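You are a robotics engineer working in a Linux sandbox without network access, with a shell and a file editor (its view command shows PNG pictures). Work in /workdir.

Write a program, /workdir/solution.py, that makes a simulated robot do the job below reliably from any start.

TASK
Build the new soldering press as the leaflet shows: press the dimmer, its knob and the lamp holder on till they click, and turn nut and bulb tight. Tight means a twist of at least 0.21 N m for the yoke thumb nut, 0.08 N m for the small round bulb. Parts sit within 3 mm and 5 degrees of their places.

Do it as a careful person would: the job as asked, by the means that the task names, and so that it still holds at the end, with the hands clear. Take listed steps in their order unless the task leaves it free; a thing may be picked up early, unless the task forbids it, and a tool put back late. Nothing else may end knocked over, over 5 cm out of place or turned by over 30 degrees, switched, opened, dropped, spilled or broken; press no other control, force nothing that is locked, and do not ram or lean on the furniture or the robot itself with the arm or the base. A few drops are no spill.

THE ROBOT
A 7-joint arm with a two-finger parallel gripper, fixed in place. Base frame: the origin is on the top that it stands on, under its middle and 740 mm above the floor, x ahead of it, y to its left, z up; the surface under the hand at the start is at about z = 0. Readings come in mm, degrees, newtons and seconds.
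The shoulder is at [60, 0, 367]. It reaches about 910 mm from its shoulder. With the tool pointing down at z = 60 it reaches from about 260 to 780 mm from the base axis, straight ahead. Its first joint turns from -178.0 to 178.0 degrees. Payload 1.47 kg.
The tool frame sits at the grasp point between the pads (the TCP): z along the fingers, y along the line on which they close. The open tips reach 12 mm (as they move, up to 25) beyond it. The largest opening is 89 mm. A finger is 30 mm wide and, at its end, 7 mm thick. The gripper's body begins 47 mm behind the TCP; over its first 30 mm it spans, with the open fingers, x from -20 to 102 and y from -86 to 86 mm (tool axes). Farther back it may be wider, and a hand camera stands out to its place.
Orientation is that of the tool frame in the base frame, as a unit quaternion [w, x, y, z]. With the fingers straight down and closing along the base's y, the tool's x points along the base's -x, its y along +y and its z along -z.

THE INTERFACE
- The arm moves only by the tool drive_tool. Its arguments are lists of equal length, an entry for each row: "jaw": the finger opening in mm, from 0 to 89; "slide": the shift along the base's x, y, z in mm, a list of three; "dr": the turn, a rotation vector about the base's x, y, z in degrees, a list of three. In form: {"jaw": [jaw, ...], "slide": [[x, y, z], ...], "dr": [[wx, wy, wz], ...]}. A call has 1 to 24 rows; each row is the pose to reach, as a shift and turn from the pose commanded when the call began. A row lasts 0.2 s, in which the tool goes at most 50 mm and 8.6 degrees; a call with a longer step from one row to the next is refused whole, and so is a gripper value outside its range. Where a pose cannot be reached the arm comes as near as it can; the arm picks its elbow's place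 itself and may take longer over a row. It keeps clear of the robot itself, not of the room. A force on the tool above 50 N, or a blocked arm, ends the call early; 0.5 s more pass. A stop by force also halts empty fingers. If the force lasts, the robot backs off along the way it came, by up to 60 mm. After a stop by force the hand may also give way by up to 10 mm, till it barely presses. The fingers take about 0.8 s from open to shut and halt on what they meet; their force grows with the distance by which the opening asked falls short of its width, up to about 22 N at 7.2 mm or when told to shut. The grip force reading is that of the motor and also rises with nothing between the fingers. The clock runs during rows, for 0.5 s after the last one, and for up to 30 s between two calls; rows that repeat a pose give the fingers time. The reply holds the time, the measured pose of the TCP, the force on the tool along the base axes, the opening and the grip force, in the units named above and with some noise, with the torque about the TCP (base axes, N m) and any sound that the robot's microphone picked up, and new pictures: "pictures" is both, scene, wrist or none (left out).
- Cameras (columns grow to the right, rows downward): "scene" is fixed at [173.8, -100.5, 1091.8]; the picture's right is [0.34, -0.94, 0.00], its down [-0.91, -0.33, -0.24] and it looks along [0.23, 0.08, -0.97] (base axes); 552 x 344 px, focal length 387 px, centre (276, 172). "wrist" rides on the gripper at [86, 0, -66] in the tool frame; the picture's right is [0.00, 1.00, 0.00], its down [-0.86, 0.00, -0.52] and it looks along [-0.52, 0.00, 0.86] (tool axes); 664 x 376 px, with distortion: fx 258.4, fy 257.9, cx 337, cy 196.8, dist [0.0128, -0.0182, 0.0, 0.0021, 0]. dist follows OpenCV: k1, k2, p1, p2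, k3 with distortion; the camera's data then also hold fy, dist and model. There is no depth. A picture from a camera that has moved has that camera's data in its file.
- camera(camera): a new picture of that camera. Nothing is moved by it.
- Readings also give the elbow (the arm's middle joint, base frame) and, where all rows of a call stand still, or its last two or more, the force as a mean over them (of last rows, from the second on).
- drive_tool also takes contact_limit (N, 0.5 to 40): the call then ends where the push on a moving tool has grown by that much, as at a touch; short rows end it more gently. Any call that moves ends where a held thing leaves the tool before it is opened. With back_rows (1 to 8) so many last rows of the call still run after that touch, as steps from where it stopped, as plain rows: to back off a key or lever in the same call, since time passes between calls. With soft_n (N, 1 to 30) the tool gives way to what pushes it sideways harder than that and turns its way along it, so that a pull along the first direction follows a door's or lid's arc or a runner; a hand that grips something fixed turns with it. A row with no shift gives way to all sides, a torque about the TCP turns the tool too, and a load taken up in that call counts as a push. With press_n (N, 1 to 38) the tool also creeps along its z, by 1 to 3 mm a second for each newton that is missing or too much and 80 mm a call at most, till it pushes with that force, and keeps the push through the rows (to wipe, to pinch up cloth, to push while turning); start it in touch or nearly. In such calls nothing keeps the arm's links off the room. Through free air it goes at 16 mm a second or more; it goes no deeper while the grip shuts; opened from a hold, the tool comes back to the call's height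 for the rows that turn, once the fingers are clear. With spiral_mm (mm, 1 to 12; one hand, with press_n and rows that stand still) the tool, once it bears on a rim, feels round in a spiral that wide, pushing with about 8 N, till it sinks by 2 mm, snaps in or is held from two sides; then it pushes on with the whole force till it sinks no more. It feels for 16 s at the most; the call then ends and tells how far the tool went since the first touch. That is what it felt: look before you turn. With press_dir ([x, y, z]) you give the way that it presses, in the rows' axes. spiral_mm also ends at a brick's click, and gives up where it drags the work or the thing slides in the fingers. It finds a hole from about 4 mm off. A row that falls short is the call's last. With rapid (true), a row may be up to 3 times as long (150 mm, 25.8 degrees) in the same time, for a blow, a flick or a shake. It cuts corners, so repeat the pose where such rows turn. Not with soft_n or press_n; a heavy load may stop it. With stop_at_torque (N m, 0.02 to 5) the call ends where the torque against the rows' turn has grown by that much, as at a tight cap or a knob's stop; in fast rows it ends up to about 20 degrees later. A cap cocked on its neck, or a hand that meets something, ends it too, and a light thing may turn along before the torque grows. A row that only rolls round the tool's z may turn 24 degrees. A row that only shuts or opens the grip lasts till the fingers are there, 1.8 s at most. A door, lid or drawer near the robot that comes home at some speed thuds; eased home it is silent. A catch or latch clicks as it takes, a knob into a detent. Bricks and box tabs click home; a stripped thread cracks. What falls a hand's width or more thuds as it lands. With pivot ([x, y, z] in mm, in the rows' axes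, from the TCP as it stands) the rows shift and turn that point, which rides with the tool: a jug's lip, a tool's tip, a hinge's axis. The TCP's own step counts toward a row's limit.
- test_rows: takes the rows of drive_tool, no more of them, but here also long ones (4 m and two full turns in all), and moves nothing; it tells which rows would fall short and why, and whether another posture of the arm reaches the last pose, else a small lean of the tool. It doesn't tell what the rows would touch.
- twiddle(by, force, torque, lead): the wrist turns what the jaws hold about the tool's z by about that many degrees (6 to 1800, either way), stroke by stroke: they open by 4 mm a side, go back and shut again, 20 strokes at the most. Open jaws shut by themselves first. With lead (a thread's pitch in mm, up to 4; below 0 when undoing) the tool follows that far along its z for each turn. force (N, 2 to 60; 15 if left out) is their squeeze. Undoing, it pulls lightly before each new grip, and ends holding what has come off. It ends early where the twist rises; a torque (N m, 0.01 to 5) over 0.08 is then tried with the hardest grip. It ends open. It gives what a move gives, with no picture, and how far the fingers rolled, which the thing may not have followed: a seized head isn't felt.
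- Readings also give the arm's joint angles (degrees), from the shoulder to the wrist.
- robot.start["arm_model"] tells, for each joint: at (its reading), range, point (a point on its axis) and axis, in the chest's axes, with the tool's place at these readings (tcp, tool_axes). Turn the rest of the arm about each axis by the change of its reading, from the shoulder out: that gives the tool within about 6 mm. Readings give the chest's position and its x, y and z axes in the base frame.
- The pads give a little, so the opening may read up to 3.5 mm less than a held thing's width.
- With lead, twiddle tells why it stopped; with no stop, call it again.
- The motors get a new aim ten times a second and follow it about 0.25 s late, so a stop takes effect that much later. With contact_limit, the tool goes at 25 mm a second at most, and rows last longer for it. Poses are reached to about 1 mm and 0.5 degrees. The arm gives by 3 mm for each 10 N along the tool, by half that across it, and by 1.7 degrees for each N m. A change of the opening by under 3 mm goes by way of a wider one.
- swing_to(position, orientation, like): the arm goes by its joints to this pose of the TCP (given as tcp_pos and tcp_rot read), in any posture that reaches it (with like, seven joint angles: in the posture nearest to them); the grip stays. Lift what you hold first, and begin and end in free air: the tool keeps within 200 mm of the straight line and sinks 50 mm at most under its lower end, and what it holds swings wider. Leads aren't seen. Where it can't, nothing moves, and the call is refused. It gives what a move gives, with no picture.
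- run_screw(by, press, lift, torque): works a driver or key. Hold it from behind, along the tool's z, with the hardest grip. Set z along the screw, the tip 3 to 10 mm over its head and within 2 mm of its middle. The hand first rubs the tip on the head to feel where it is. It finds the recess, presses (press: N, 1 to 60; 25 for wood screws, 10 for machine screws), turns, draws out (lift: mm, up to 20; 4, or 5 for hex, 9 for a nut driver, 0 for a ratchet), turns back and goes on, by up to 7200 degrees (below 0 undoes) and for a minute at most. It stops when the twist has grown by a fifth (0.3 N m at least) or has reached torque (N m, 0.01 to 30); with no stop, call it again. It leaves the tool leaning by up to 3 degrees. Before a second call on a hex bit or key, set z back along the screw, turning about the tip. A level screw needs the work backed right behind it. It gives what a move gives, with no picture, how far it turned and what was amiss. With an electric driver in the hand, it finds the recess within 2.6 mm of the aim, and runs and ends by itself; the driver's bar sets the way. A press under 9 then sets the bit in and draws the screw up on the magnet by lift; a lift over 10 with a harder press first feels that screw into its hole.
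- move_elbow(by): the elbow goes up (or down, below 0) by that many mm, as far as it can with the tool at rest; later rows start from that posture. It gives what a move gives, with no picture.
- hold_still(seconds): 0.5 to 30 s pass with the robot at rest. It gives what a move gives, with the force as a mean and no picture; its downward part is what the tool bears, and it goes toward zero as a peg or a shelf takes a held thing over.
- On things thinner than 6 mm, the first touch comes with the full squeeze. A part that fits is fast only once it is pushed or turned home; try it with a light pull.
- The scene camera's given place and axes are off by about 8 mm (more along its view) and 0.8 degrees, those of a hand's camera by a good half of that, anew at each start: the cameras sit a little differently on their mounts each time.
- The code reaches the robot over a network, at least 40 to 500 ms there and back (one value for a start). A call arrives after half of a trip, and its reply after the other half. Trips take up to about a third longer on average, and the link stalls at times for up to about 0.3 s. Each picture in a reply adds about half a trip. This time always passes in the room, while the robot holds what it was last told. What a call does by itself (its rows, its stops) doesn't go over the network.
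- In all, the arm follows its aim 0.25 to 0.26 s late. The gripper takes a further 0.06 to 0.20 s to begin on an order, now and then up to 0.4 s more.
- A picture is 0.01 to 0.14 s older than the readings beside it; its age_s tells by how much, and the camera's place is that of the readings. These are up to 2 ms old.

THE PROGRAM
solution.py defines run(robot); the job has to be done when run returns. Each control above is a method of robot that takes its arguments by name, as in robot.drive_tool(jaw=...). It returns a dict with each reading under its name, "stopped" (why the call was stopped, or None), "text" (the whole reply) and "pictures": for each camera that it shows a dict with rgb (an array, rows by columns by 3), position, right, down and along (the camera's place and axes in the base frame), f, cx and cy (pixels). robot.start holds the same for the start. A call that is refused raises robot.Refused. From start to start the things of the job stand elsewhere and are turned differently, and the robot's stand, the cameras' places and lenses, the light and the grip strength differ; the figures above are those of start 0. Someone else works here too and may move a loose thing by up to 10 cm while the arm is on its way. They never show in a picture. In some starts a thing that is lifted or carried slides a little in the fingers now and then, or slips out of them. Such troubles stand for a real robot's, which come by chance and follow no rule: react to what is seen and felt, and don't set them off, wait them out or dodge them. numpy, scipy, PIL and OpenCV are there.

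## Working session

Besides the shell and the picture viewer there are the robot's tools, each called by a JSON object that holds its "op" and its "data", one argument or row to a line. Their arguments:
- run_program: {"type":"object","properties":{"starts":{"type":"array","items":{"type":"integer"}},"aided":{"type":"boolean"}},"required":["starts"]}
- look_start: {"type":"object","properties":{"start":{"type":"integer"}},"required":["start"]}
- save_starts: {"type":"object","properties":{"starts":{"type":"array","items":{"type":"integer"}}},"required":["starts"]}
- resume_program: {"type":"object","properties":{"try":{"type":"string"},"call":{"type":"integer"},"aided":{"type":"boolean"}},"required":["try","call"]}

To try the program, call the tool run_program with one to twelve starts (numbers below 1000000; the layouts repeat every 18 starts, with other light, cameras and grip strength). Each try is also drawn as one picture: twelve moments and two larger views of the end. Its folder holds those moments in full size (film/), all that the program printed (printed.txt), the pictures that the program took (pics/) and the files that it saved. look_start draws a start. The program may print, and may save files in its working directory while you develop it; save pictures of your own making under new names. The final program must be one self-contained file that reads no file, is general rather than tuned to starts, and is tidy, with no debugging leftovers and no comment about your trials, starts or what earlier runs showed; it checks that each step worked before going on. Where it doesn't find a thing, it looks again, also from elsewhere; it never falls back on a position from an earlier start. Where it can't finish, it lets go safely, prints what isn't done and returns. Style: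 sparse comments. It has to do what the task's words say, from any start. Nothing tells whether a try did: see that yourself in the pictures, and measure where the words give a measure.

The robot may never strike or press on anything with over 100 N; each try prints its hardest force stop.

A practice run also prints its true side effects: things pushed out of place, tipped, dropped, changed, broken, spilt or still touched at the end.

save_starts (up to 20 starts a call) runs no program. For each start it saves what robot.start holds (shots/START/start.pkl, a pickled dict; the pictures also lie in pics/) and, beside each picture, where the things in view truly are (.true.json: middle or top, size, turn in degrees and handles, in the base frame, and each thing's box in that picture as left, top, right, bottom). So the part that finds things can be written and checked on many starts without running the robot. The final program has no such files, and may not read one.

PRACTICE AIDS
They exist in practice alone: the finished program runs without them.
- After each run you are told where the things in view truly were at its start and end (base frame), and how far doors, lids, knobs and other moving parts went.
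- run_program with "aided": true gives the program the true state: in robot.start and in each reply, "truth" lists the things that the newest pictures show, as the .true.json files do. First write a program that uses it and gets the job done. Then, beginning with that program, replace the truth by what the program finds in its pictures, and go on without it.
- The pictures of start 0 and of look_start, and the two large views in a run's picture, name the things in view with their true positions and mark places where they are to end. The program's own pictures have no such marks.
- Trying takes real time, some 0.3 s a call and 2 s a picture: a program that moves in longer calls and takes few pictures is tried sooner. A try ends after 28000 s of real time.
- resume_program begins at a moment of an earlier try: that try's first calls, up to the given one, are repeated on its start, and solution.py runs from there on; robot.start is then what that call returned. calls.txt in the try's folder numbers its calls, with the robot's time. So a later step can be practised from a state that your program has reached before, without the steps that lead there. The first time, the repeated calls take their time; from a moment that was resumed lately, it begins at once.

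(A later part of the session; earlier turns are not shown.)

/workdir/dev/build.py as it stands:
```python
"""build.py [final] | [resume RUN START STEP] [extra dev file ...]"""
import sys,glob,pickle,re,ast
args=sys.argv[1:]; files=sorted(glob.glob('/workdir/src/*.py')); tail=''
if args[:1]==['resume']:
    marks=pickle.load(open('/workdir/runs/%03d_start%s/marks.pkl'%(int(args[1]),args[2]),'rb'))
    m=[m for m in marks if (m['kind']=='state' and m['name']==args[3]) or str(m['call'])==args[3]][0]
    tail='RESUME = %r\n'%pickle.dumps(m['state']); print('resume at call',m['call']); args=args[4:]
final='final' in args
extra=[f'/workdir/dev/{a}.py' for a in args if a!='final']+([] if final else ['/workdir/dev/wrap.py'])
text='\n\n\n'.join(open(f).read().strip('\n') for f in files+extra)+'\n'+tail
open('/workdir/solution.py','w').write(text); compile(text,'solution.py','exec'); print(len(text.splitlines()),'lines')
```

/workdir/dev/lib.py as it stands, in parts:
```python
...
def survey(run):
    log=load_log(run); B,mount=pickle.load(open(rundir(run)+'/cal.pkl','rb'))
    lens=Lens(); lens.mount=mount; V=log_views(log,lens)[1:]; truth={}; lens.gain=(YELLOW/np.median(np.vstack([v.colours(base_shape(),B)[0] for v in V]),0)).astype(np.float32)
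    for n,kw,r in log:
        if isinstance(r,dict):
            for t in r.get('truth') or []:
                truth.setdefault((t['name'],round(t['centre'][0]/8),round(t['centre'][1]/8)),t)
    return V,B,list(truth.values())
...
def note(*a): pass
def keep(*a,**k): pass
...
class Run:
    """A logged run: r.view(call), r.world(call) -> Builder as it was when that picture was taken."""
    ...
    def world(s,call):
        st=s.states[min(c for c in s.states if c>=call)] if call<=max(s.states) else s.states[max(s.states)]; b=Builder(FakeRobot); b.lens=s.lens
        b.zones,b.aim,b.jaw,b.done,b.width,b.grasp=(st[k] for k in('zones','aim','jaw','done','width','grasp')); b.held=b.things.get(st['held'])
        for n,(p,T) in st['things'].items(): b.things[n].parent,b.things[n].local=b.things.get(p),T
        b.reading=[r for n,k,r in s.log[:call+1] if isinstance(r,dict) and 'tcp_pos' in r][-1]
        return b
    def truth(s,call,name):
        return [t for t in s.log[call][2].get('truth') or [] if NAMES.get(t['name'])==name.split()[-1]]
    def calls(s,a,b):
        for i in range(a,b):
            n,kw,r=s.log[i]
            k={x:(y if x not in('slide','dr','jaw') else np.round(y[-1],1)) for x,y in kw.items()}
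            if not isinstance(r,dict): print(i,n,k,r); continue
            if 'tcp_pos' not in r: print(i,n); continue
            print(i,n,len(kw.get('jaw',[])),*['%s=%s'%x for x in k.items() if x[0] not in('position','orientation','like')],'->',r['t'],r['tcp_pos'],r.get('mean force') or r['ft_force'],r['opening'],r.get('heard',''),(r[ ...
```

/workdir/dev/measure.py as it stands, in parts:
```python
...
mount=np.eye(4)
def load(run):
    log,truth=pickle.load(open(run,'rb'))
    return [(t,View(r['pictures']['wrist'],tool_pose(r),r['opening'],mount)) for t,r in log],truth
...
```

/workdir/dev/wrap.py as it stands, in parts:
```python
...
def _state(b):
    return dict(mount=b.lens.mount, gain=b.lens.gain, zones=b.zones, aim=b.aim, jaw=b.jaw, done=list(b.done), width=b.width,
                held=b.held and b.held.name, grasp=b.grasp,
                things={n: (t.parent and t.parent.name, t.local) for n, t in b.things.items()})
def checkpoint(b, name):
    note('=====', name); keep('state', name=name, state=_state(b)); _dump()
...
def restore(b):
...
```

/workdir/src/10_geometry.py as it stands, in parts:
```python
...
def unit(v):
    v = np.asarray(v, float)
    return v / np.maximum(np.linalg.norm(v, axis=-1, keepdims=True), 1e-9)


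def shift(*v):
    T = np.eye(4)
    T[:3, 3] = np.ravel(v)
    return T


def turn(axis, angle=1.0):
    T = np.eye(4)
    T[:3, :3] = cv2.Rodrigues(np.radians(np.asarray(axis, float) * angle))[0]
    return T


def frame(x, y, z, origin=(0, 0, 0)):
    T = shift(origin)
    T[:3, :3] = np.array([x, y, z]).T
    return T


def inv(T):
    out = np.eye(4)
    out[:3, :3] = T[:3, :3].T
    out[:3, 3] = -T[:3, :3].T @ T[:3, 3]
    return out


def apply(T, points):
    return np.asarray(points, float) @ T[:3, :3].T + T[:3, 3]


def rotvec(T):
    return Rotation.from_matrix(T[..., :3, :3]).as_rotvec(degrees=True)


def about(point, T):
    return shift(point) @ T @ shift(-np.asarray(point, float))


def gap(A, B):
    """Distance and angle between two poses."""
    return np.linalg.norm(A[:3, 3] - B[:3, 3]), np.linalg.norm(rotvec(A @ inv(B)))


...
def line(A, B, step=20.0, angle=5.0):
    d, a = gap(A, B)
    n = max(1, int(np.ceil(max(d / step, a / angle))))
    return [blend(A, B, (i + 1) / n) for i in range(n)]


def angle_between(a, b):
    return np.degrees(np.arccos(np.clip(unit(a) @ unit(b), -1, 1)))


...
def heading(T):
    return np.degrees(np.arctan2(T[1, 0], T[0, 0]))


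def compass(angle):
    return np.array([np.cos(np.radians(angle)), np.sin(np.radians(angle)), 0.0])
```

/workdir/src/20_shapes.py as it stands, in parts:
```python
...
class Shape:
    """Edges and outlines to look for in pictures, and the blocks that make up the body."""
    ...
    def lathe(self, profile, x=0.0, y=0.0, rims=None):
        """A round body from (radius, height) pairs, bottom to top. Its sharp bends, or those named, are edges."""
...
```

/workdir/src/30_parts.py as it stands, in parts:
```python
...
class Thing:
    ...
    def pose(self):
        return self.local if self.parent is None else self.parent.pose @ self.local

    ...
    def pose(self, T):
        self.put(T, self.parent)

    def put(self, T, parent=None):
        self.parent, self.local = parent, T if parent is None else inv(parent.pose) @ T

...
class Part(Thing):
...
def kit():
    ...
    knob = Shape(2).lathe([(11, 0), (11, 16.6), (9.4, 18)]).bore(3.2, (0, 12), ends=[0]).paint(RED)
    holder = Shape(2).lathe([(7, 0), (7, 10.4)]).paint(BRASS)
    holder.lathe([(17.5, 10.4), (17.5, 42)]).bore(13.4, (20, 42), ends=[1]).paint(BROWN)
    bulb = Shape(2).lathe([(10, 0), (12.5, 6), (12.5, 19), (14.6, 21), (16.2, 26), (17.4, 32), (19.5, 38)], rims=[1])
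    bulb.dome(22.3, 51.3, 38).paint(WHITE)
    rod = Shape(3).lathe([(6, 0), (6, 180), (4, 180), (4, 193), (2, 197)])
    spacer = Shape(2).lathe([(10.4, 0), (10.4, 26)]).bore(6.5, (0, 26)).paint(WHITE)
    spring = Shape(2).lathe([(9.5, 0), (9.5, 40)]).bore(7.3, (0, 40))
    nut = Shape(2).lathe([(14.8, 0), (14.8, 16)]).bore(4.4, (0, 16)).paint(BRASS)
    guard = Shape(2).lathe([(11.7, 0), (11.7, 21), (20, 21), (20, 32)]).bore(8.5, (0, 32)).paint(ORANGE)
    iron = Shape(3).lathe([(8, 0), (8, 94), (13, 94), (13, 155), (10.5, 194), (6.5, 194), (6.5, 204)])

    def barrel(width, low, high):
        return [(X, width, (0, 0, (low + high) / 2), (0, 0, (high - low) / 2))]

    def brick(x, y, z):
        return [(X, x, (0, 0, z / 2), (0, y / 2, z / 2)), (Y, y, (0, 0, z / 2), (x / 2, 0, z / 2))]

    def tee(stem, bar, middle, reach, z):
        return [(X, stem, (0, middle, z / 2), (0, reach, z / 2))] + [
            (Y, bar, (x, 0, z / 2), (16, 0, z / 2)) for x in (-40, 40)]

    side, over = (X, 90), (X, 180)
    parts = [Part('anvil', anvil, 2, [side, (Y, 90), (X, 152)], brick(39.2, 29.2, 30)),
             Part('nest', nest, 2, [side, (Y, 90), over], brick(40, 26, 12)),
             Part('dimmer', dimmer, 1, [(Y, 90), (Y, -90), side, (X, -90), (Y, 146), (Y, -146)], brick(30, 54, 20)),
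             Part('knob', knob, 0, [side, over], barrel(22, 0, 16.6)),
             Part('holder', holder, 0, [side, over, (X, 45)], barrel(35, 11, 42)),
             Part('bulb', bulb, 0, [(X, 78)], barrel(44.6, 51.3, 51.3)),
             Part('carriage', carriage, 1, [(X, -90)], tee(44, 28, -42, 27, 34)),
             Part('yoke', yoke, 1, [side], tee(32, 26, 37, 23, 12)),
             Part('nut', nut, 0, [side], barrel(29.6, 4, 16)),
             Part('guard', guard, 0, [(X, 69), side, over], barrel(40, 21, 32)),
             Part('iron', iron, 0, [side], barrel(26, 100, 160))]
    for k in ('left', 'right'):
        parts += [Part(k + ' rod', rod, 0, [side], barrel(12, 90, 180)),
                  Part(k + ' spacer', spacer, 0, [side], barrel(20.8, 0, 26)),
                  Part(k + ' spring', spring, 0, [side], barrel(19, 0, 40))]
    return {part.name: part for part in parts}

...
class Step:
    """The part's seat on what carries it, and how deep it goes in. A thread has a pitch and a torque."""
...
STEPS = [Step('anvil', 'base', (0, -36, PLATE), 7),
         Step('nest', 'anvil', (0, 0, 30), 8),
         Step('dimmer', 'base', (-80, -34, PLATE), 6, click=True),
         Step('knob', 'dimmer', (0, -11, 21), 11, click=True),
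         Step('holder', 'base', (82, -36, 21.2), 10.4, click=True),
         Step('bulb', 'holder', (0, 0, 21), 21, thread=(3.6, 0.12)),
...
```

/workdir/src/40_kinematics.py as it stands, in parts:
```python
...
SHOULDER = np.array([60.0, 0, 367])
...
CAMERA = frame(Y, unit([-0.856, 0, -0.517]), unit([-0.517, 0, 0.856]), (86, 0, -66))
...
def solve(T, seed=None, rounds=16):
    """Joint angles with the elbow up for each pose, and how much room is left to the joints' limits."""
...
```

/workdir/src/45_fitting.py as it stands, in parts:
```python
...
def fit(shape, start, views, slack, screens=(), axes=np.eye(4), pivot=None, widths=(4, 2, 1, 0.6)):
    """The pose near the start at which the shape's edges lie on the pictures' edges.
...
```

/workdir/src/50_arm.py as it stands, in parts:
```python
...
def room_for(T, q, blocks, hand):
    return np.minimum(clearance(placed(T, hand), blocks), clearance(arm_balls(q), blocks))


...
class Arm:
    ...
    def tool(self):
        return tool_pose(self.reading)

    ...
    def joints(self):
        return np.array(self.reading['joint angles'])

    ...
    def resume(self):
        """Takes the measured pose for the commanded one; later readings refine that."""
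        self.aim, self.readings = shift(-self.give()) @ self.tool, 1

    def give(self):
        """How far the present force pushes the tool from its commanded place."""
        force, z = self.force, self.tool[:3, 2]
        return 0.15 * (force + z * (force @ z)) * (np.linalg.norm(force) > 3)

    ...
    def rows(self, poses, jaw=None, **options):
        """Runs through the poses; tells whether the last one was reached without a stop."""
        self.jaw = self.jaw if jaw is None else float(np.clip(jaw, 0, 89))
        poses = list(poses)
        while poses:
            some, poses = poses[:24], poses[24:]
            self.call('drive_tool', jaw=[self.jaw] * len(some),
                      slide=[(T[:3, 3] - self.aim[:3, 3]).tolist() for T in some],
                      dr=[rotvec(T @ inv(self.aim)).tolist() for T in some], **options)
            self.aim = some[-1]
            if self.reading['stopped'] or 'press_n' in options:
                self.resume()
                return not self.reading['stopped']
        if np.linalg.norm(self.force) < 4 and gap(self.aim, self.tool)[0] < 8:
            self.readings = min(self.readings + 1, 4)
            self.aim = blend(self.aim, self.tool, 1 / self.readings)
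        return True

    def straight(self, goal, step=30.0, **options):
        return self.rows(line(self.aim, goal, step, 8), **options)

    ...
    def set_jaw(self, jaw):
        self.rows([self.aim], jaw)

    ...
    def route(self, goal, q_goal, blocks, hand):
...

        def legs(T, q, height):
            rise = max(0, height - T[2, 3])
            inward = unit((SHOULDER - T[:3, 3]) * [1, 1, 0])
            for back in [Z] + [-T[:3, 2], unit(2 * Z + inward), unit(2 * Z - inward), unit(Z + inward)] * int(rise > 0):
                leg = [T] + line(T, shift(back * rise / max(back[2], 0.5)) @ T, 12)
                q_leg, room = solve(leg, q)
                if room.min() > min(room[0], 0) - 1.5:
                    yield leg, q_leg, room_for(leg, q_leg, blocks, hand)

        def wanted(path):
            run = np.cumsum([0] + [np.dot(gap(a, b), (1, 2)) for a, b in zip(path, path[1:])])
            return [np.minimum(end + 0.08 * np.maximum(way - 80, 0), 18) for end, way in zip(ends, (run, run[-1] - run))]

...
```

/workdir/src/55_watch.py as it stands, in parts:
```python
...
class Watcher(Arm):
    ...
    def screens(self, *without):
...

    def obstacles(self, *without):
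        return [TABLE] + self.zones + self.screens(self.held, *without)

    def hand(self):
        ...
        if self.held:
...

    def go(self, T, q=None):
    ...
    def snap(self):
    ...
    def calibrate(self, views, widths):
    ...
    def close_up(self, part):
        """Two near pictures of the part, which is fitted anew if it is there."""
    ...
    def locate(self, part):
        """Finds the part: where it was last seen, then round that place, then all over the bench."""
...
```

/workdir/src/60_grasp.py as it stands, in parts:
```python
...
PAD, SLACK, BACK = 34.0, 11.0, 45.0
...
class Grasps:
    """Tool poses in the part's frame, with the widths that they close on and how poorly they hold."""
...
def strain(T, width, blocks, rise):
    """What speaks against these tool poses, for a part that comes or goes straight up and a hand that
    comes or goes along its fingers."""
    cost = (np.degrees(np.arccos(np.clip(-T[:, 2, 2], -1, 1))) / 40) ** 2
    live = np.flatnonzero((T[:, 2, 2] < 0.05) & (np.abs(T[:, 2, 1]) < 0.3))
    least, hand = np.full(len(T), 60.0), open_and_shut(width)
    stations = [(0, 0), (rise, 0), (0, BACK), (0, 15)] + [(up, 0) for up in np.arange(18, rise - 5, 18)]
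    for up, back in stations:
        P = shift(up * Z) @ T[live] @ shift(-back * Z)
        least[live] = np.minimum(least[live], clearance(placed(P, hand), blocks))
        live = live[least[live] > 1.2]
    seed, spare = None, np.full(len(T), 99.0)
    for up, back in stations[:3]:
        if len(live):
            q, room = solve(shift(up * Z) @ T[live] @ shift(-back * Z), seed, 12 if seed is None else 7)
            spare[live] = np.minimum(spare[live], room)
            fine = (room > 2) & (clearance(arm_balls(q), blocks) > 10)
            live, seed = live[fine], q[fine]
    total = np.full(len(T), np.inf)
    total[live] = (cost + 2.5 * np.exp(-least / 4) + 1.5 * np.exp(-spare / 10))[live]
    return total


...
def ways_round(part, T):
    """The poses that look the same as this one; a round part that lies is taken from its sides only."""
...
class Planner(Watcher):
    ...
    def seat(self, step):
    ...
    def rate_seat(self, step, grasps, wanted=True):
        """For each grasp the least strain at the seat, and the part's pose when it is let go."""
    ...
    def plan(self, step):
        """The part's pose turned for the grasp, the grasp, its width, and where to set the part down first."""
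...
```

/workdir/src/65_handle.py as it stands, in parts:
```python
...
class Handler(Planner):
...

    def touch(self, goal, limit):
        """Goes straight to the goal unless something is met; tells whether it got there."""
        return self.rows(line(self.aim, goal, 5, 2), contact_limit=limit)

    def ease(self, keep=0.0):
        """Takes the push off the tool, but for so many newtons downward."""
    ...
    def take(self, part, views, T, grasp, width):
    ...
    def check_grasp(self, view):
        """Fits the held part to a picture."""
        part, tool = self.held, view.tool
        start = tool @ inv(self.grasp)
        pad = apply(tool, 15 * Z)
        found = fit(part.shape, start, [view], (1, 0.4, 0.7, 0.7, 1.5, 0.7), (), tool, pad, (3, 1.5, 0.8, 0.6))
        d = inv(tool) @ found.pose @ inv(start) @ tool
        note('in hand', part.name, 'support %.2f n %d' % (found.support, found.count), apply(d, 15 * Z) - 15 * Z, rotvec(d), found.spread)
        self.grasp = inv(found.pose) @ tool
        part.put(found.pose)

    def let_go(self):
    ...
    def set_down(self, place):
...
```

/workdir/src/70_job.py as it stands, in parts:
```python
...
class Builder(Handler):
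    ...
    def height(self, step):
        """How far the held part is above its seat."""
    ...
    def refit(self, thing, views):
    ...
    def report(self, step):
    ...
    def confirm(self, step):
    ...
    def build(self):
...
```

```bash
cd /workdir
cat > dev/t13.py <<'E'
exec(open('dev/lib.py').read())
np.set_printoptions(precision=2)
for s in (12,7):
    r=Run(10,s); w=r.world(40); m0=r.lens.mount.copy(); print('mount',m0[:3,3],rotvec(m0))
    use=[]
    for c,v in r.views.items():
        if c==0 or c>260: continue
        ww=r.world(c); scr=ww.screens(ww.base)
        f=fit(w.base.shape,w.base.pose,[v],(2,2,.01,.01,.01,.01),scr,widths=(2,1,.6))
        if f.count>200 and f.support>.5:
            d=f.pose[:3,3]-w.base.pose[:3,3]; R=v.tool[:3,:3]
            print(c,'dist %.0f'%np.linalg.norm(v.eye-w.base.pose[:3,3]),'%.2f'%f.support,f.count,d[:2],'tool',(d@R)[:2],'yaw %.0f tilt %.0f'%(heading(v.tool),angle_between(R[:,2],-Z))) if s==12 else 0
            v.fingers=v.fingers+scr; use.append(v)
    P,sup=calibrate([(w.base.shape,w.base.pose)],use,r.lens,(2,1,.7,.7))
    d=inv(m0)@r.lens.mount; print('change',d[:3,3],rotvec(d),sup,(P[0]-w.base.pose)[:3,3],len(use))
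    for dist in (100,150,300): print(dist,(CAMERA[:3,:3]@(apply(r.lens.mount,dist*Z)-apply(m0,dist*Z))))
E
python dev/t13.py
```

```text
mount [ 3.91  0.62 -1.  ] [-0.13 -0.25 -0.2 ]
4 dist 452 0.64 807 [0.26 0.19] tool [ 0.04 -0.32] yaw -44 tilt 31
7 dist 470 0.69 765 [-0.43  0.13] tool [-0.37  0.22] yaw -43 tilt 24
10 dist 512 0.64 1120 [-0.24  0.42] tool [-0.26 -0.37] yaw -9 tilt 31
13 dist 468 0.63 696 [ 0.15 -0.1 ] tool [0.13 0.1 ] yaw -0 tilt 31
19 dist 533 0.70 424 [ 0.23 -0.42] tool [0.35 0.25] yaw -30 tilt 31
22 dist 479 0.66 1068 [-0.15 -0.39] tool [0.12 0.4 ] yaw -38 tilt 19
25 dist 234 0.68 992 [ 0.26 -0.06] tool [ 0.26 -0.01] yaw -18 tilt 28
30 dist 226 0.74 852 [-0.2   0.06] tool [-0.16 -0.  ] yaw 11 tilt 51
33 dist 239 0.71 933 [0.07 0.02] tool [ 0.01 -0.07] yaw -57 tilt 40
36 dist 292 0.68 378 [0.24 0.36] tool [-0.26 -0.32] yaw -74 tilt 20
41 dist 335 0.55 654 [1.57 0.75] tool [ 0.78 -0.94] yaw -38 tilt 53
46 dist 238 0.62 219 [0.63 0.87] tool [ 0.13 -1.06] yaw -29 tilt 0
55 dist 194 0.63 545 [ 0.05 -0.22] tool [ 0.12 -0.2 ] yaw -135 tilt 1
61 dist 213 0.68 686 [-0.03 -0.3 ] tool [ 0.23 -0.19] yaw -135 tilt 2
65 dist 216 0.60 779 [ 0.06 -0.07] tool [ 0.07 -0.05] yaw -91 tilt 28
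77 dist 251 0.60 417 [-0.24 -0.48] tool [-0.12  0.52] yaw -14 tilt 0
86 dist 196 0.62 547 [-0.05 -0.03] tool [-0.01  0.06] yaw -45 tilt 1
92 dist 217 0.61 755 [ 0.23 -0.04] tool [ 0.19 -0.13] yaw -45 tilt 1
97 dist 218 0.71 674 [-0.05 -0.47] tool [-0.11  0.38] yaw 10 tilt 51
106 dist 437 0.55 358 [ 0.16 -0.21] tool [0.26 0.05] yaw -45 tilt 30
119 dist 144 0.65 307 [ 0.19 -0.12] tool [ 0.22 -0.06] yaw -46 tilt 1
131 dist 168 0.64 386 [ 0.23 -0.17] tool [ 0.28 -0.04] yaw -46 tilt 1
135 dist 198 0.69 465 [ 0.01 -0.4 ] tool [0.09 0.32] yaw -12 tilt 36
148 dist 247 0.67 295 [-0.46  0.14] tool [-0.22 -0.42] yaw 46 tilt 0
157 dist 216 0.69 574 [-0.01 -0.17] tool [ 0.16 -0.07] yaw -120 tilt 0
168 dist 229 0.70 629 [-0.23 -0.21] tool [0.3  0.09] yaw -121 tilt 2
172 dist 214 0.68 453 [-0.3  -0.11] tool [-0.27  0.13] yaw -13 tilt 37
185 dist 292 0.68 285 [ 0.38 -0.3 ] tool [ 0.44 -0.18] yaw -60 tilt 0
194 dist 214 0.61 497 [-0.01 -0.15] tool [ 0.11 -0.1 ] yaw -135 tilt 1
206 dist 225 0.66 552 [ 0.06 -0.24] tool [ 0.13 -0.21] yaw -135 tilt 1
209 dist 249 0.66 343 [ 0.3  -0.09] tool [ 0.3  -0.03] yaw -26 tilt 25
233 dist 206 0.51 428 [ 0.01 -0.44] tool [ 0.2  -0.13] yaw -106 tilt 62
247 dist 304 0.64 638 [-0.05  0.12] tool [-0.09 -0.09] yaw -22 tilt 19
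251 dist 249 0.71 364 [-0.42  0.05] tool [-0.25  0.09] yaw 13 tilt 61
change [0.04 0.06 0.01] [0.02 0.01 0.  ] 0.6388761231163059 [-0.02 -0.14  0.11] 34
100 [-0.03  0.06 -0.  ]
150 [-0.01  0.07  0.01]
300 [0.04 0.1  0.04]
mount [-3.09  3.24  3.9 ] [ 0.31  0.16 -0.34]
change [-0.27 -0.13  0.33] [-0.03  0.01  0.01] 0.6986689269738758 [-0.08  0.14  0.2 ] 33
100 [-0.11 -0.25  0.32]
150 [-0.13 -0.23  0.31]
300 [-0.19 -0.2   0.27]
```

```bash
cd /workdir && python - <<'E'
exec(open('dev/lib.py').read())
np.set_printoptions(precision=1)
r=Run(10,7); w=r.world(266); w.reading=r.log[267][2]; w.aim=w.tool
print(w.tool[:3,3],w.joints,solve(w.tool,w.joints))
for up in (10,30,60,100): print(up,solve(shift(0,0,up)@w.tool,w.joints))
print(room_for([w.tool],[w.joints],w.obstacles(),w.hand()))
# commanded pose after contact stops
r=Run(10,12); r.calls(85,92); r.calls(319,325)
E
python - <<'E'
import pickle
for s in range(18): print(s,pickle.load(open(f'/workdir/shots/{s}/start.pkl','rb'))['tcp_pos'],end='; ')
E
```

```text
[709.4 377.5 204.5] [  29.9   63.3    3.3   42.3   -7.2   65.3 -155. ] (array([[  31.5,   63.3,   -0.8,   42.2,   -3.3,   65.3, -156.3]]), array([10.2]))
10 (array([[  31.5,   63.1,   -0.7,   40.9,   -3.3,   66.7, -156.4]]), array([8.9]))
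30 (array([[  31.5,   63.2,   -0.7,   37.5,   -3.2,   70.1, -156.6]]), array([5.5]))
60 (array([[  31.5,   68.2,   -0.8,   23.3,   -3. ,   79.2, -157.1]]), array([-8.7]))
100 (array([[  31.8,   64.2,   -1.9,   24.5,   -1.9,   81.9, -157.5]]), array([-99.]))
[15.9]
85 drive_tool 9 jaw=0.0 slide=[   0.     0.4 -200. ] dr=[-0.2 -0.2  0. ] -> 123.6 [445.8, -115.4, 101.4] [0.9, 0.2, 0.4] 26.1  
86 camera
87 drive_tool 3 jaw=0.0 slide=[-0.   0.1 -7.2] dr=[ 0.3 -0.3  0.5] -> 125.2 [445.9, -115.5, 94.1] [0.6, 0.4, -0.2] 26.1  
88 drive_tool 4 jaw=0.0 slide=[  0.    0.  -15.1] dr=[0.1 0.1 0.2] contact_limit=5 -> 126.9 [446.1, -115.4, 81.1] [0.0, 0.6, 1.5] 26.1  stopped in row 4: the force on the tool 
89 drive_tool 3 jaw=0.0 slide=[0. 0. 0.] dr=[0. 0. 0.] -> 128.2 [446.0, -115.5, 81.1] [-0.02, -0.12, 0.54] 26.1  
90 drive_tool 1 jaw=37.0 slide=[0. 0. 0.] dr=[0. 0. 0.] -> 129.3 [446.1, -115.6, 81.0] [-0.18, -0.07, 0.1] 37.4  
91 drive_tool 5 jaw=37.0 slide=[-0.7  0.3 45. ] dr=[0. 0. 0.] -> 131.0 [445.1, -115.2, 125.8] [0.0, -0.3, -0.2] 37.4  
319 camera
320 drive_tool 3 jaw=0.0 slide=[-0.4 -0.1 -6.7] dr=[ 1.6 -0.3  0.1] -> 574.9 [507.9, -111.8, 238.1] [-0.5, -0.8, -1.9] 11.7  
321 drive_tool 9 jaw=0.0 slide=[ -0.1   0.4 -42.9] dr=[0.2 0.  0.1] contact_limit=5 -> 577.4 [508.3, -111.0, 196.8] [-0.2, 0.1, -0.1] 11.7  
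322 drive_tool 3 jaw=0.0 slide=[0. 0. 0.] dr=[0. 0. 0.] -> 578.6 [508.2, -111.0, 196.8] [-0.27, -0.01, 0.2] 11.7  
323 drive_tool 1 jaw=23.0 slide=[0. 0. 0.] dr=[0. 0. 0.] -> 580.0 [507.9, -110.8, 195.7] [-0.06, -0.11, 0.32] 23.2  
324 drive_tool 5 jaw=23.0 slide=[-0.1 -0.4 45. ] dr=[0. 0. 0.] -> 581.7 [508.2, -111.1, 240.3] [0.3, 0.2, 1.1] 23.2  
0 [429.7, -249.9, 350.8]; 1 [383.0, 81.6, 365.6]; 2 [272.4, -296.7, 357.9]; 3 [216.0, -298.1, 337.7]; 4 [1.3, -450.1, 283.5]; 5 [401.8, -271.7, 312.5]; 6 [-10.3, -443.6, 369.2]; 7 [432.5, 313.2, 329.3]; 8 [361.2, 105.8, 273.6]; 9 [489.7, 94.8, 310.7]; 10 [272.7, -250.2, 326.5]; 11 [462.0, -15.4, 272.7]; 12 [359.8, -222.9, 320.2]; 13 [491.1, -22.9, 312.6]; 14 [301.2, -286.2, 340.8]; 15 [461.8, 26.1, 295.9]; 16 [420.2, 8.1, 358.1]; 17 [365.4, -259.8, 298.9]; 
```

```bash
cd /workdir && python - <<'E'
s=open('src/50_arm.py').read()
old=s[s.index("        def legs(T, q, height):"):s.index("        def wanted(path):")]
new='''        def legs(T, q, height):
            rise = max(0, height - T[2, 3])
            inward = unit((SHOULDER - T[:3, 3]) * [1, 1, 0])
            ways = [(-T[:3, 2], 0), (2 * Z + inward, 0), (2 * Z - inward, 0), (Z, 20), (Z + inward, 0), (Z, 40)]
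            for way, lean in [(Z, 0)] + ways * int(rise > 0):
                end = shift(unit(way) * rise / max(unit(way)[2], 0.5)) @ about(T[:3, 3], turn(np.cross(Z, inward), lean))
                leg = [T] + line(T, end @ T, 12)
                q_leg, room = solve(leg, q)
                if room.min() > min(room[0], 0) - 1.5:
                    yield leg, q_leg, room_for(leg, q_leg, blocks, hand)

'''
s=s.replace(old,new)
old=s[s.index("            self.aim = some[-1]"):s.index("        if np.linalg.norm(self.force) < 4 and gap")]
new='''            stop = self.reading['stopped']
            if stop and 'line' in stop:
                path = sum((line(a, b, 0.1, 0.2) for a, b in zip([self.aim] + some, some)), [self.aim])
                self.aim = min(path, key=lambda T: sum(gap(T, self.tool)))
            elif stop and 'measured' in stop:
                self.aim = self.tool
            elif stop or 'press_n' in options or 'soft_n' in options:
                self.resume()
            else:
                self.aim = some[-1]
            if stop:
                return False
'''
s=s.replace(old,new)
s=s.replace("if np.linalg.norm(self.force) < 4 and gap","if not options and np.linalg.norm(self.force) < 2.5 and gap")
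open('src/50_arm.py','w').write(s)
s=open('src/60_grasp.py').read()
s=s.replace('''    total = np.full(len(T), np.inf)
''','''    total = np.full(len(T), np.inf)
    if len(live):
        cost[live] += 2 * (solve(shift((rise + 70) * Z) @ T[live], seed, 8)[1] < 0)
''')
open('src/60_grasp.py','w').write(s)
s=open('src/65_handle.py').read()
s=s.replace("(1, 0.4, 0.7, 0.7, 1.5, 0.7)","(0.3, 0.15, 0.3, 0.1, 0.3, 0.3)")
s=s.replace('''    def touch(self, goal, limit):
        """Goes straight to the goal unless something is met; tells whether it got there."""
        return self.rows(line(self.aim, goal, 5, 2), contact_limit=limit)
''','''    def touch(self, goal, limit, step=5.0):
        """Goes straight to the goal unless something is met; tells whether it got there."""
        return self.rows(line(self.aim, goal, step, 2), contact_limit=limit)
''')
open('src/65_handle.py','w').write(s)
s=open('src/30_parts.py').read()
s=s.replace("nut = Shape(2).lathe([(14.8, 0), (14.8, 16)])","nut = Shape(2).lathe([(8, 0), (8, 5), (14.8, 5), (14.8, 16)])")
s=s.replace("barrel(29.6, 4, 16)","barrel(29.8, 5, 16)").replace("barrel(35, 11, 42)","barrel(36, 11, 42)").replace("brick(39.2, 29.2, 30)","brick(40, 30, 30)")
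s=s.replace("Step('knob', 'dimmer', (0, -11, 21), 11","Step('knob', 'dimmer', (0, -11, 20), 12")
open('src/30_parts.py','w').write(s)
E
cat > dev/exp1.py <<'E'
def _fetch(b, step):
    part = b.parts[step.part]
    checkpoint(b, step.part)
    for _ in range(4):
        views = b.locate(part)
        T, grasp, width, stage = b.plan(step)
        b.take(part, views, T, grasp, width)
        if stage is None: break
        b.set_down(stage)
    cost, where = b.rate_seat(step, Grasps([b.grasp], [b.width], [0]))
    spin = inv(b.seat(step)) @ where[0]; spin[2, 3] = 0
    at = lambda h, x=0, y=0: b.seat(step) @ shift(x, y, h) @ spin @ b.grasp
    b.go(at(step.depth + 12))
    v = b.snap(); b.check_grasp(v); b.refit(b.things[step.parent], [v])
    b.straight(at(step.depth + 3))
    return at

def _where(b, step): return (inv(b.seat(step)) @ b.tool @ inv(b.grasp))[:3, 3]

def _map(b, step, at, h, d=0.7, n=3):
    good = None
    for x, y in [(0, 0)] + [(k * d * u, k * d * v) for k in range(1, n + 1) for u, v in ((1, 0), (0, 1), (-1, 0), (0, -1))]:
        b.rows([at(h + 3, x, y)] * 2); p = _where(b, step)
        ok = b.touch(at(h - 5, x, y), 3, 1.2); e = _where(b, step)
        note('map', step.part, p[:2], e - h * Z, 'IN' if e[2] < h - 3 else '--', b.force)
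        if e[2] < h - 3 and good is None: good = (x, y)
        b.touch(at(h + 3, x, y), 8)
    return good or (0, 0)

def _seat(b, step, at, xy):
    for k in range(8):
        x, y = np.array(xy) + (k > 0) * 0.7 * compass(137 * k)[:2]
        b.straight(at(b.height(step) + 2, x, y)); b.touch(at(-2, x, y), 4, 3); b.report(step)
        if b.height(step) < 2: break
    b.ease(1); b.let_go(); b.confirm(step); b.done.append(step.part)

def _snap(b, step, at, pull):
    b.touch(at(-1), 3, 1); b.report(step)
    if b.height(step) > 4:
        b.rows([b.aim] * 2, press_n=8, spiral_mm=3, press_dir=[0, 0, -1]); b.report(step)
    def press():
        for f in (3, 5, 7, 9, 12, 15, 19, 24):
            if 'snap' in (b.reading.get('heard') or ''): break
            b.rows([b.aim] * 8, press_n=f, press_dir=[0, 0, -1]); b.report(step)
    press()
    for way in pull:
        b.ease(1); b.report(step); start = b.aim
        for k in range(14):
            b.rows([shift(np.array(way) * 0.6) @ b.aim] * 3)
            if b.reading.get('heard') or k == 13: note('pull', way, k, last); b.report(step); break
            last = b.force
        b.straight(start); b.report(step); press()
    b.ease(1); b.report(step); b.let_go(); b.confirm(step); b.done.append(step.part)

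def _strokes(b, step, n, jaw, push):
    c = b.seat(step)[:3, 3]
    back = -120 if b.joints[6] > -40 else 0
    for k in range(n):
        if back:
            b.set_jaw(b.width + 9); b.rows(line(b.aim, b.aim @ turn(Z, back), 5, 20)); b.set_jaw(jaw); b.report(step)
        back = -120
        for j in range(2):
            ok = b.rows(line(b.aim, b.aim @ turn(Z, 60), 5, 6) , press_n=push, stop_at_torque=step.thread[1]); b.report(step)
            if not ok: break
        b.snap(); t = [t for t in b.robot.log[-1][2].get('truth') or [] if any(w in t['name'] for w in ('bulb', 'holder', 'nut'))]
        note('truth', [(t['name'][-4:], t['centre'][2], t['yaw'], t['tilt']) for t in t])
        if not ok: break

def run(robot):
    b = Builder(robot); restore(b); b.survey(); S = {s.part: s for s in STEPS}
    x = round(robot.start['tcp_pos'][0])
    if x in (432, 433, 301, 365):
        _snap(b, S['dimmer'], _fetch(b, S['dimmer']), [Z] if x == 301 else [])
        _snap(b, S['knob'], _fetch(b, S['knob']), [Z] if x == 365 else [])
        _snap(b, S['holder'], _fetch(b, S['holder']), [Z, X] if x != 365 else [])
        st = S['bulb']; at = _fetch(b, st); b.touch(at(0), 3, 1); b.report(st)
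        if abs(b.grasp[2, 2]) < 0.9995:
            b.ease(1); b.let_go(); part = b.parts['bulb']; part.put(part.pose, b.parts['holder']); b.close_up(part)
            G = frame(Y, X, -Z, (0, 0, 62)); poses = ways_round(part, shift(part.pose[:3, 3]))
            T = min(poses @ G, key=lambda T: abs(solve(T)[0][0, 6] + 100) + 1e3 * (apply(inv(b.base.pose), apply(T, 100 * X))[1] > -40))
            b.go(T @ shift(-BACK * Z)); b.touch(T, 5); b.set_jaw(b.width - 4); b.held, b.grasp = part, G; b.report(st)
        keep('state', name='screw', state=_state(b))
        _strokes(b, st, 14, b.width - 4, 5)
    else:
        for n in ('left rod', 'right rod'):
            at = _fetch(b, S[n]); _seat(b, S[n], at, _map(b, S[n], at, 35.6) if n == 'left rod' else (0, 0))
        for n in ('left spacer', 'right spring'):
            at = _fetch(b, S[n]); h = 180 - S[n].seat[2, 3]; b.touch(at(h + 3), 3); _seat(b, S[n], at, _map(b, S[n], at, h, 0.6, 2))
        at = _fetch(b, S['yoke']); _seat(b, S['yoke'], at, (0, 0))
        st = S['nut']; at = _fetch(b, st); b.touch(at(0), 3, 1); b.report(st)
        keep('state', name='screw', state=_state(b))
        _strokes(b, st, 20, 0, 5)
E
python dev/build.py exp1
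```

```text
1840 lines
```

{"op": "run_program", "data": {
  "starts": [7,14,17,0,6],
  "aided": true
}}

```text
start 7: the program ran to its end; ended at 495 s after 287 calls; force stops 0; side effects: sp bulb is still touched; picture: runs/011_start7/film.png
truly, at the start (base frame, mm): pegged anvil middle [599.0, 78.0, 19.0], turned 145.0 degrees; plug nest middle [293.0, 167.0, 6.0], turned -110.0 degrees; guide rod middle [713.0, 379.0, 103.0], turned -141.0 degrees; nylon spacer middle [635.0, 477.0, 43.0], turned -141.0 degrees; return spring middle [672.0, 430.0, 50.0], turned -141.0 degrees; guide rod middle [669.0, 344.0, 103.0], turned -141.0 degrees; nylon spacer middle [591.0, 442.0, 43.0], turned -141.0 degrees; return spring middle [629.0, 395.0, 50.0], turned -141.0 degrees; pine carriage middle [666.0, 156.0, 17.0], turned -139.0 degrees; top yoke middle [372.0, 338.0, 6.0], turned 23.0 degrees; heat guard middle [209.0, 188.0, 16.0], turned 102.0 degrees; press iron middle [738.0, 303.0, 138.0], turned -141.0 degrees; yoke thumb nut middle [341.0, 75.0, 8.0], turned -148.0 degrees; dimmer unit middle [453.0, 11.0, 16.0], turned -100.0 degrees; heat knob middle [544.0, -18.0, 9.0], turned -79.0 degrees; plug-in lamp holder middle [526.0, 49.0, 21.0], turned 131.0 degrees
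truly, at the end (base frame, mm): pegged anvil middle [599.0, 78.0, 19.0], turned 145.0 degrees; plug nest middle [293.0, 167.0, 6.0], turned -110.0 degrees; guide rod middle [713.0, 379.0, 103.0], turned -141.0 degrees; nylon spacer middle [635.0, 477.0, 43.0], turned -141.0 degrees; return spring middle [672.0, 430.0, 50.0], turned -141.0 degrees; guide rod middle [669.0, 344.0, 103.0], turned -141.0 degrees; nylon spacer middle [591.0, 442.0, 43.0], turned -141.0 degrees; return spring middle [629.0, 395.0, 50.0], turned -141.0 degrees; pine carriage middle [666.0, 156.0, 17.0], turned -139.0 degrees; top yoke middle [372.0, 338.0, 6.0], turned 23.0 degrees; heat guard middle [209.0, 188.0, 16.0], turned 102.0 degrees; press iron middle [738.0, 303.0, 138.0], turned -141.0 degrees; yoke thumb nut middle [341.0, 75.0, 8.0], turned -148.0 degrees; dimmer unit middle [546.0, 282.0, 36.0], turned -135.0 degrees; heat knob middle [538.0, 290.0, 49.0], turned 82.0 degrees; plug-in lamp holder middle [430.0, 169.0, 44.0], turned -57.0 degrees
wall 516 cpu 24 calls 288
 0.0] 46.7 ['stopped in row 9: the held thing left the tool; the commanded pose is now the measured one']
287/495s truth [(' nut', 8.0, -148.0, 0), ('lder', 44.0, -57.0, 1), ('bulb', 81.0, 105.0, 1)]

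start 14: the program ran to its end; ended at 139 s after 96 calls; force stops 0; side effects: none; picture: runs/011_start14/film.png
truly, at the start (base frame, mm): pegged anvil middle [533.0, -467.0, 19.0], turned -73.0 degrees; plug nest middle [598.0, -293.0, 6.0], turned -1.0 degrees; guide rod middle [343.0, 91.0, 103.0], turned -61.0 degrees; nylon spacer middle [234.0, 30.0, 43.0], turned -61.0 degrees; return spring middle [286.0, 59.0, 50.0], turned -61.0 degrees; guide rod middle [370.0, 42.0, 103.0], turned -61.0 degrees; nylon spacer middle [261.0, -19.0, 43.0], turned -61.0 degrees; return spring middle [314.0, 10.0, 50.0], turned -61.0 degrees; pine carriage middle [528.0, 16.0, 17.0], turned -45.0 degrees; top yoke middle [614.0, -90.0, 6.0], turned -34.0 degrees; heat guard middle [649.0, -352.0, 16.0], turned -110.0 degrees; press iron middle [422.0, 103.0, 138.0], turned -61.0 degrees; yoke thumb nut middle [608.0, -423.0, 8.0], turned -99.0 degrees; dimmer unit middle [349.0, -293.0, 16.0], turned -3.0 degrees; heat knob middle [684.0, -171.0, 9.0], turned -45.0 degrees; plug-in lamp holder middle [583.0, -516.0, 18.0], turned 50.0 degrees
truly, at the end (base frame, mm): pegged anvil middle [533.0, -467.0, 19.0], turned -73.0 degrees; plug nest middle [598.0, -293.0, 6.0], turned -1.0 degrees; guide rod middle [343.0, 91.0, 103.0], turned -61.0 degrees; nylon spacer middle [234.0, 30.0, 43.0], turned -61.0 degrees; return spring middle [286.0, 59.0, 50.0], turned -61.0 degrees; guide rod middle [370.0, 42.0, 103.0], turned -61.0 degrees; nylon spacer middle [261.0, -19.0, 43.0], turned -61.0 degrees; return spring middle [314.0, 10.0, 50.0], turned -61.0 degrees; pine carriage middle [528.0, 16.0, 17.0], turned -45.0 degrees; top yoke middle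 [614.0, -90.0, 6.0], turned -34.0 degrees; heat guard middle [649.0, -352.0, 16.0], turned -110.0 degrees; press iron middle [422.0, 103.0, 138.0], turned -61.0 degrees; yoke thumb nut middle [608.0, -423.0, 8.0], turned -99.0 degrees; dimmer unit middle [389.0, -126.0, 36.0], turned -45.0 degrees; heat knob middle [444.0, -179.0, 31.0], turned -132.0 degrees; plug-in lamp holder middle [583.0, -516.0, 18.0], turned 50.0 degrees
wall 146 cpu 17 calls 97
    raise Trouble(f'stopped on the way: {self.reading["stopped"]}')
<run_path>.Trouble: stopped on the way: stopped in row 1: the held thing left the tool; the commanded pose is now the measured one

start 17: the program ran to its end; ended at 296 s after 189 calls; force stops 0; side effects: sp base is still touched; sp bulb is still touched; picture: runs/011_start17/film.png
truly, at the start (base frame, mm): pegged anvil middle [365.0, -209.0, 19.0], turned -49.0 degrees; plug nest middle [667.0, -151.0, 6.0], turned 154.0 degrees; guide rod middle [386.0, 142.0, 103.0], turned -44.0 degrees; nylon spacer middle [299.0, 52.0, 43.0], turned -44.0 degrees; return spring middle [341.0, 95.0, 50.0], turned -44.0 degrees; guide rod middle [426.0, 103.0, 103.0], turned -44.0 degrees; nylon spacer middle [339.0, 13.0, 43.0], turned -44.0 degrees; return spring middle [381.0, 56.0, 50.0], turned -44.0 degrees; pine carriage middle [540.0, 84.0, 17.0], turned -132.0 degrees; top yoke middle [647.0, -29.0, 6.0], turned -144.0 degrees; heat guard middle [653.0, -368.0, 19.0], turned -112.0 degrees; press iron middle [458.0, 176.0, 138.0], turned -44.0 degrees; yoke thumb nut middle [450.0, -296.0, 8.0], turned -133.0 degrees; dimmer unit middle [611.0, -187.0, 16.0], turned -53.0 degrees; heat knob middle [556.0, -232.0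, 9.0], turned 135.0 degrees; plug-in lamp holder middle [590.0, -286.0, 21.0], turned -99.0 degrees
truly, at the end (base frame, mm): pegged anvil middle [365.0, -209.0, 19.0], turned -49.0 degrees; plug nest middle [667.0, -151.0, 6.0], turned 154.0 degrees; guide rod middle [386.0, 142.0, 103.0], turned -44.0 degrees; guide rod middle [426.0, 103.0, 103.0], turned -44.0 degrees; pine carriage middle [540.0, 84.0, 17.0], turned -132.0 degrees; top yoke middle [647.0, -29.0, 6.0], turned -144.0 degrees; heat guard middle [653.0, -368.0, 19.0], turned -112.0 degrees; press iron middle [458.0, 176.0, 138.0], turned -44.0 degrees; yoke thumb nut middle [450.0, -296.0, 8.0], turned -133.0 degrees; dimmer unit middle [390.0, -56.0, 36.0], turned -45.0 degrees; heat knob middle [382.0, -63.0, 49.0], turned -30.0 degrees; plug-in lamp holder middle [503.0, -172.0, 44.0], turned 168.0 degrees; small round bulb middle [503.0, -173.0, 88.0], turned 128.0 degrees; new press base middle [470.0, -88.0, 115.0], turned -45.0 degrees; lamp parts block middle [726.0, -216.0, 14.0], turned -38.0 degrees; green slim plug middle [656.0, -381.0, 4.0], turned -45.0 degrees
wall 283 cpu 25 calls 190
.2 1.4] M [0.0 1.0 2.0] 44.8 ['stopped in row 10: the torque grew by the amount asked; the commanded pose is now the measured one']
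189/295s truth [(' nut', 8.0, -133.0, 0), ('lder', 44.0, 168.0, 1)]

start 0: the program ran to its end; ended at 367 s after 289 calls; force stops 0; side effects: none; picture: runs/011_start0/film.png
truly, at the start (base frame, mm): pegged anvil middle [452.0, -175.0, 19.0], turned -51.0 degrees; plug nest middle [540.0, -206.0, 6.0], turned 63.0 degrees; guide rod middle [284.0, 242.0, 103.0], turned -47.0 degrees; nylon spacer middle [193.0, 156.0, 43.0], turned -47.0 degrees; return spring middle [237.0, 197.0, 50.0], turned -47.0 degrees; guide rod middle [322.0, 201.0, 103.0], turned -47.0 degrees; nylon spacer middle [231.0, 115.0, 43.0], turned -47.0 degrees; return spring middle [275.0, 156.0, 50.0], turned -47.0 degrees; pine carriage middle [487.0, 119.0, 17.0], turned -34.0 degrees; top yoke middle [598.0, 5.0, 6.0], turned -6.0 degrees; heat guard middle [530.0, -129.0, 16.0], turned -160.0 degrees; press iron middle [357.0, 273.0, 138.0], turned -47.0 degrees; yoke thumb nut middle [341.0, -141.0, 8.0], turned -97.0 degrees; dimmer unit middle [441.0, -282.0, 16.0], turned 96.0 degrees; heat knob middle [396.0, 178.0, 9.0], turned -141.0 degrees; plug-in lamp holder middle [535.0, -265.0, 21.0], turned -106.0 degrees
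truly, at the end (base frame, mm): pegged anvil middle [452.0, -175.0, 19.0], turned -51.0 degrees; plug nest middle [540.0, -206.0, 6.0], turned 63.0 degrees; guide rod middle [378.0, 21.0, 119.0], turned 163.0 degrees; guide rod middle [438.0, -39.0, 119.0], turned -60.0 degrees; nylon spacer middle [232.0, 115.0, 43.0], turned -47.0 degrees; return spring middle [437.0, -38.0, 76.0], turned -73.0 degrees; pine carriage middle [487.0, 119.0, 17.0], turned -34.0 degrees; top yoke middle [599.0, 41.0, 6.0], turned -4.0 degrees; heat guard middle [530.0, -129.0, 16.0], turned -160.0 degrees; press iron middle [357.0, 273.0, 138.0], turned -46.0 degrees; yoke thumb nut middle [341.0, -141.0, 8.0], turned -97.0 degrees; dimmer unit middle [441.0, -282.0, 16.0], turned 96.0 degrees; heat knob middle [396.0, 178.0, 9.0], turned -141.0 degrees; plug-in lamp holder middle [535.0, -265.0, 21.0], turned -106.0 degrees; small round bulb middle [824.0, -24.0, 37.0], turned -157.0 degrees; lamp parts block middle [669.0, -110.0, 14.0], turned -45.0 degrees
wall 401 cpu 27 calls 290
    raise Trouble(f'stopped on the way: {self.reading["stopped"]}')
<run_path>.Trouble: stopped on the way: stopped in row 8: the held thing left the tool; the commanded pose is now the measured one

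start 6: the program ran to its end; ended at 472 s after 352 calls; force stops 0; side effects: sp yoke is still touched; sp nut is still touched; picture: runs/011_start6/film.png
truly, at the start (base frame, mm): pegged anvil middle [55.0, -341.0, 19.0], turned 35.0 degrees; plug nest middle [231.0, -196.0, 6.0], turned 175.0 degrees; guide rod middle [338.0, -57.0, 103.0], turned -84.0 degrees; nylon spacer middle [214.0, -70.0, 43.0], turned -84.0 degrees; return spring middle [274.0, -64.0, 50.0], turned -84.0 degrees; guide rod middle [344.0, -113.0, 103.0], turned -84.0 degrees; nylon spacer middle [220.0, -126.0, 43.0], turned -84.0 degrees; return spring middle [279.0, -120.0, 50.0], turned -84.0 degrees; pine carriage middle [393.0, -265.0, 17.0], turned -107.0 degrees; top yoke middle [382.0, -472.0, 6.0], turned -169.0 degrees; heat guard middle [182.0, -500.0, 16.0], turned -67.0 degrees; press iron middle [416.0, -77.0, 138.0], turned -84.0 degrees; yoke thumb nut middle [71.0, -517.0, 8.0], turned -26.0 degrees; dimmer unit middle [23.0, -616.0, 16.0], turned -56.0 degrees; heat knob middle [497.0, -660.0, 9.0], turned 173.0 degrees; plug-in lamp holder middle [269.0, -643.0, 18.0], turned -7.0 degrees
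truly, at the end (base frame, mm): pegged anvil middle [55.0, -341.0, 19.0], turned 35.0 degrees; plug nest middle [231.0, -196.0, 6.0], turned 175.0 degrees; guide rod middle [188.0, -383.0, 33.0], turned 48.0 degrees; nylon spacer middle [234.0, -302.0, 69.0], turned 16.0 degrees; return spring middle [274.0, -64.0, 50.0], turned -84.0 degrees; guide rod middle [231.0, -386.0, 119.0], turned -104.0 degrees; nylon spacer middle [220.0, -125.0, 43.0], turned -84.0 degrees; return spring middle [232.0, -387.0, 76.0], turned 156.0 degrees; pine carriage middle [393.0, -265.0, 17.0], turned -107.0 degrees; top yoke middle [255.0, -344.0, 206.0], turned -93.0 degrees; heat guard middle [182.0, -500.0, 16.0], turned -67.0 degrees; yoke thumb nut middle [277.0, -345.0, 226.0], turned -121.0 degrees; dimmer unit middle [23.0, -616.0, 16.0], turned -56.0 degrees; heat knob middle [497.0, -660.0, 9.0], turned 173.0 degrees; plug-in lamp holder middle [269.0, -643.0, 18.0], turned -7.0 degrees; small round bulb middle [404.0, -539.0, 19.0], turned 142.0 degrees
wall 482 cpu 28 calls 353
.7] M [-2.0 -8.0 17.0] 29.9 ['stopped in row 8: the torque grew by the amount asked; the commanded pose is now the measured one']
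352/472s truth [(' nut', 226.0, -121.0, 0), ('lder', 18.0, -7.0, 90)]
```

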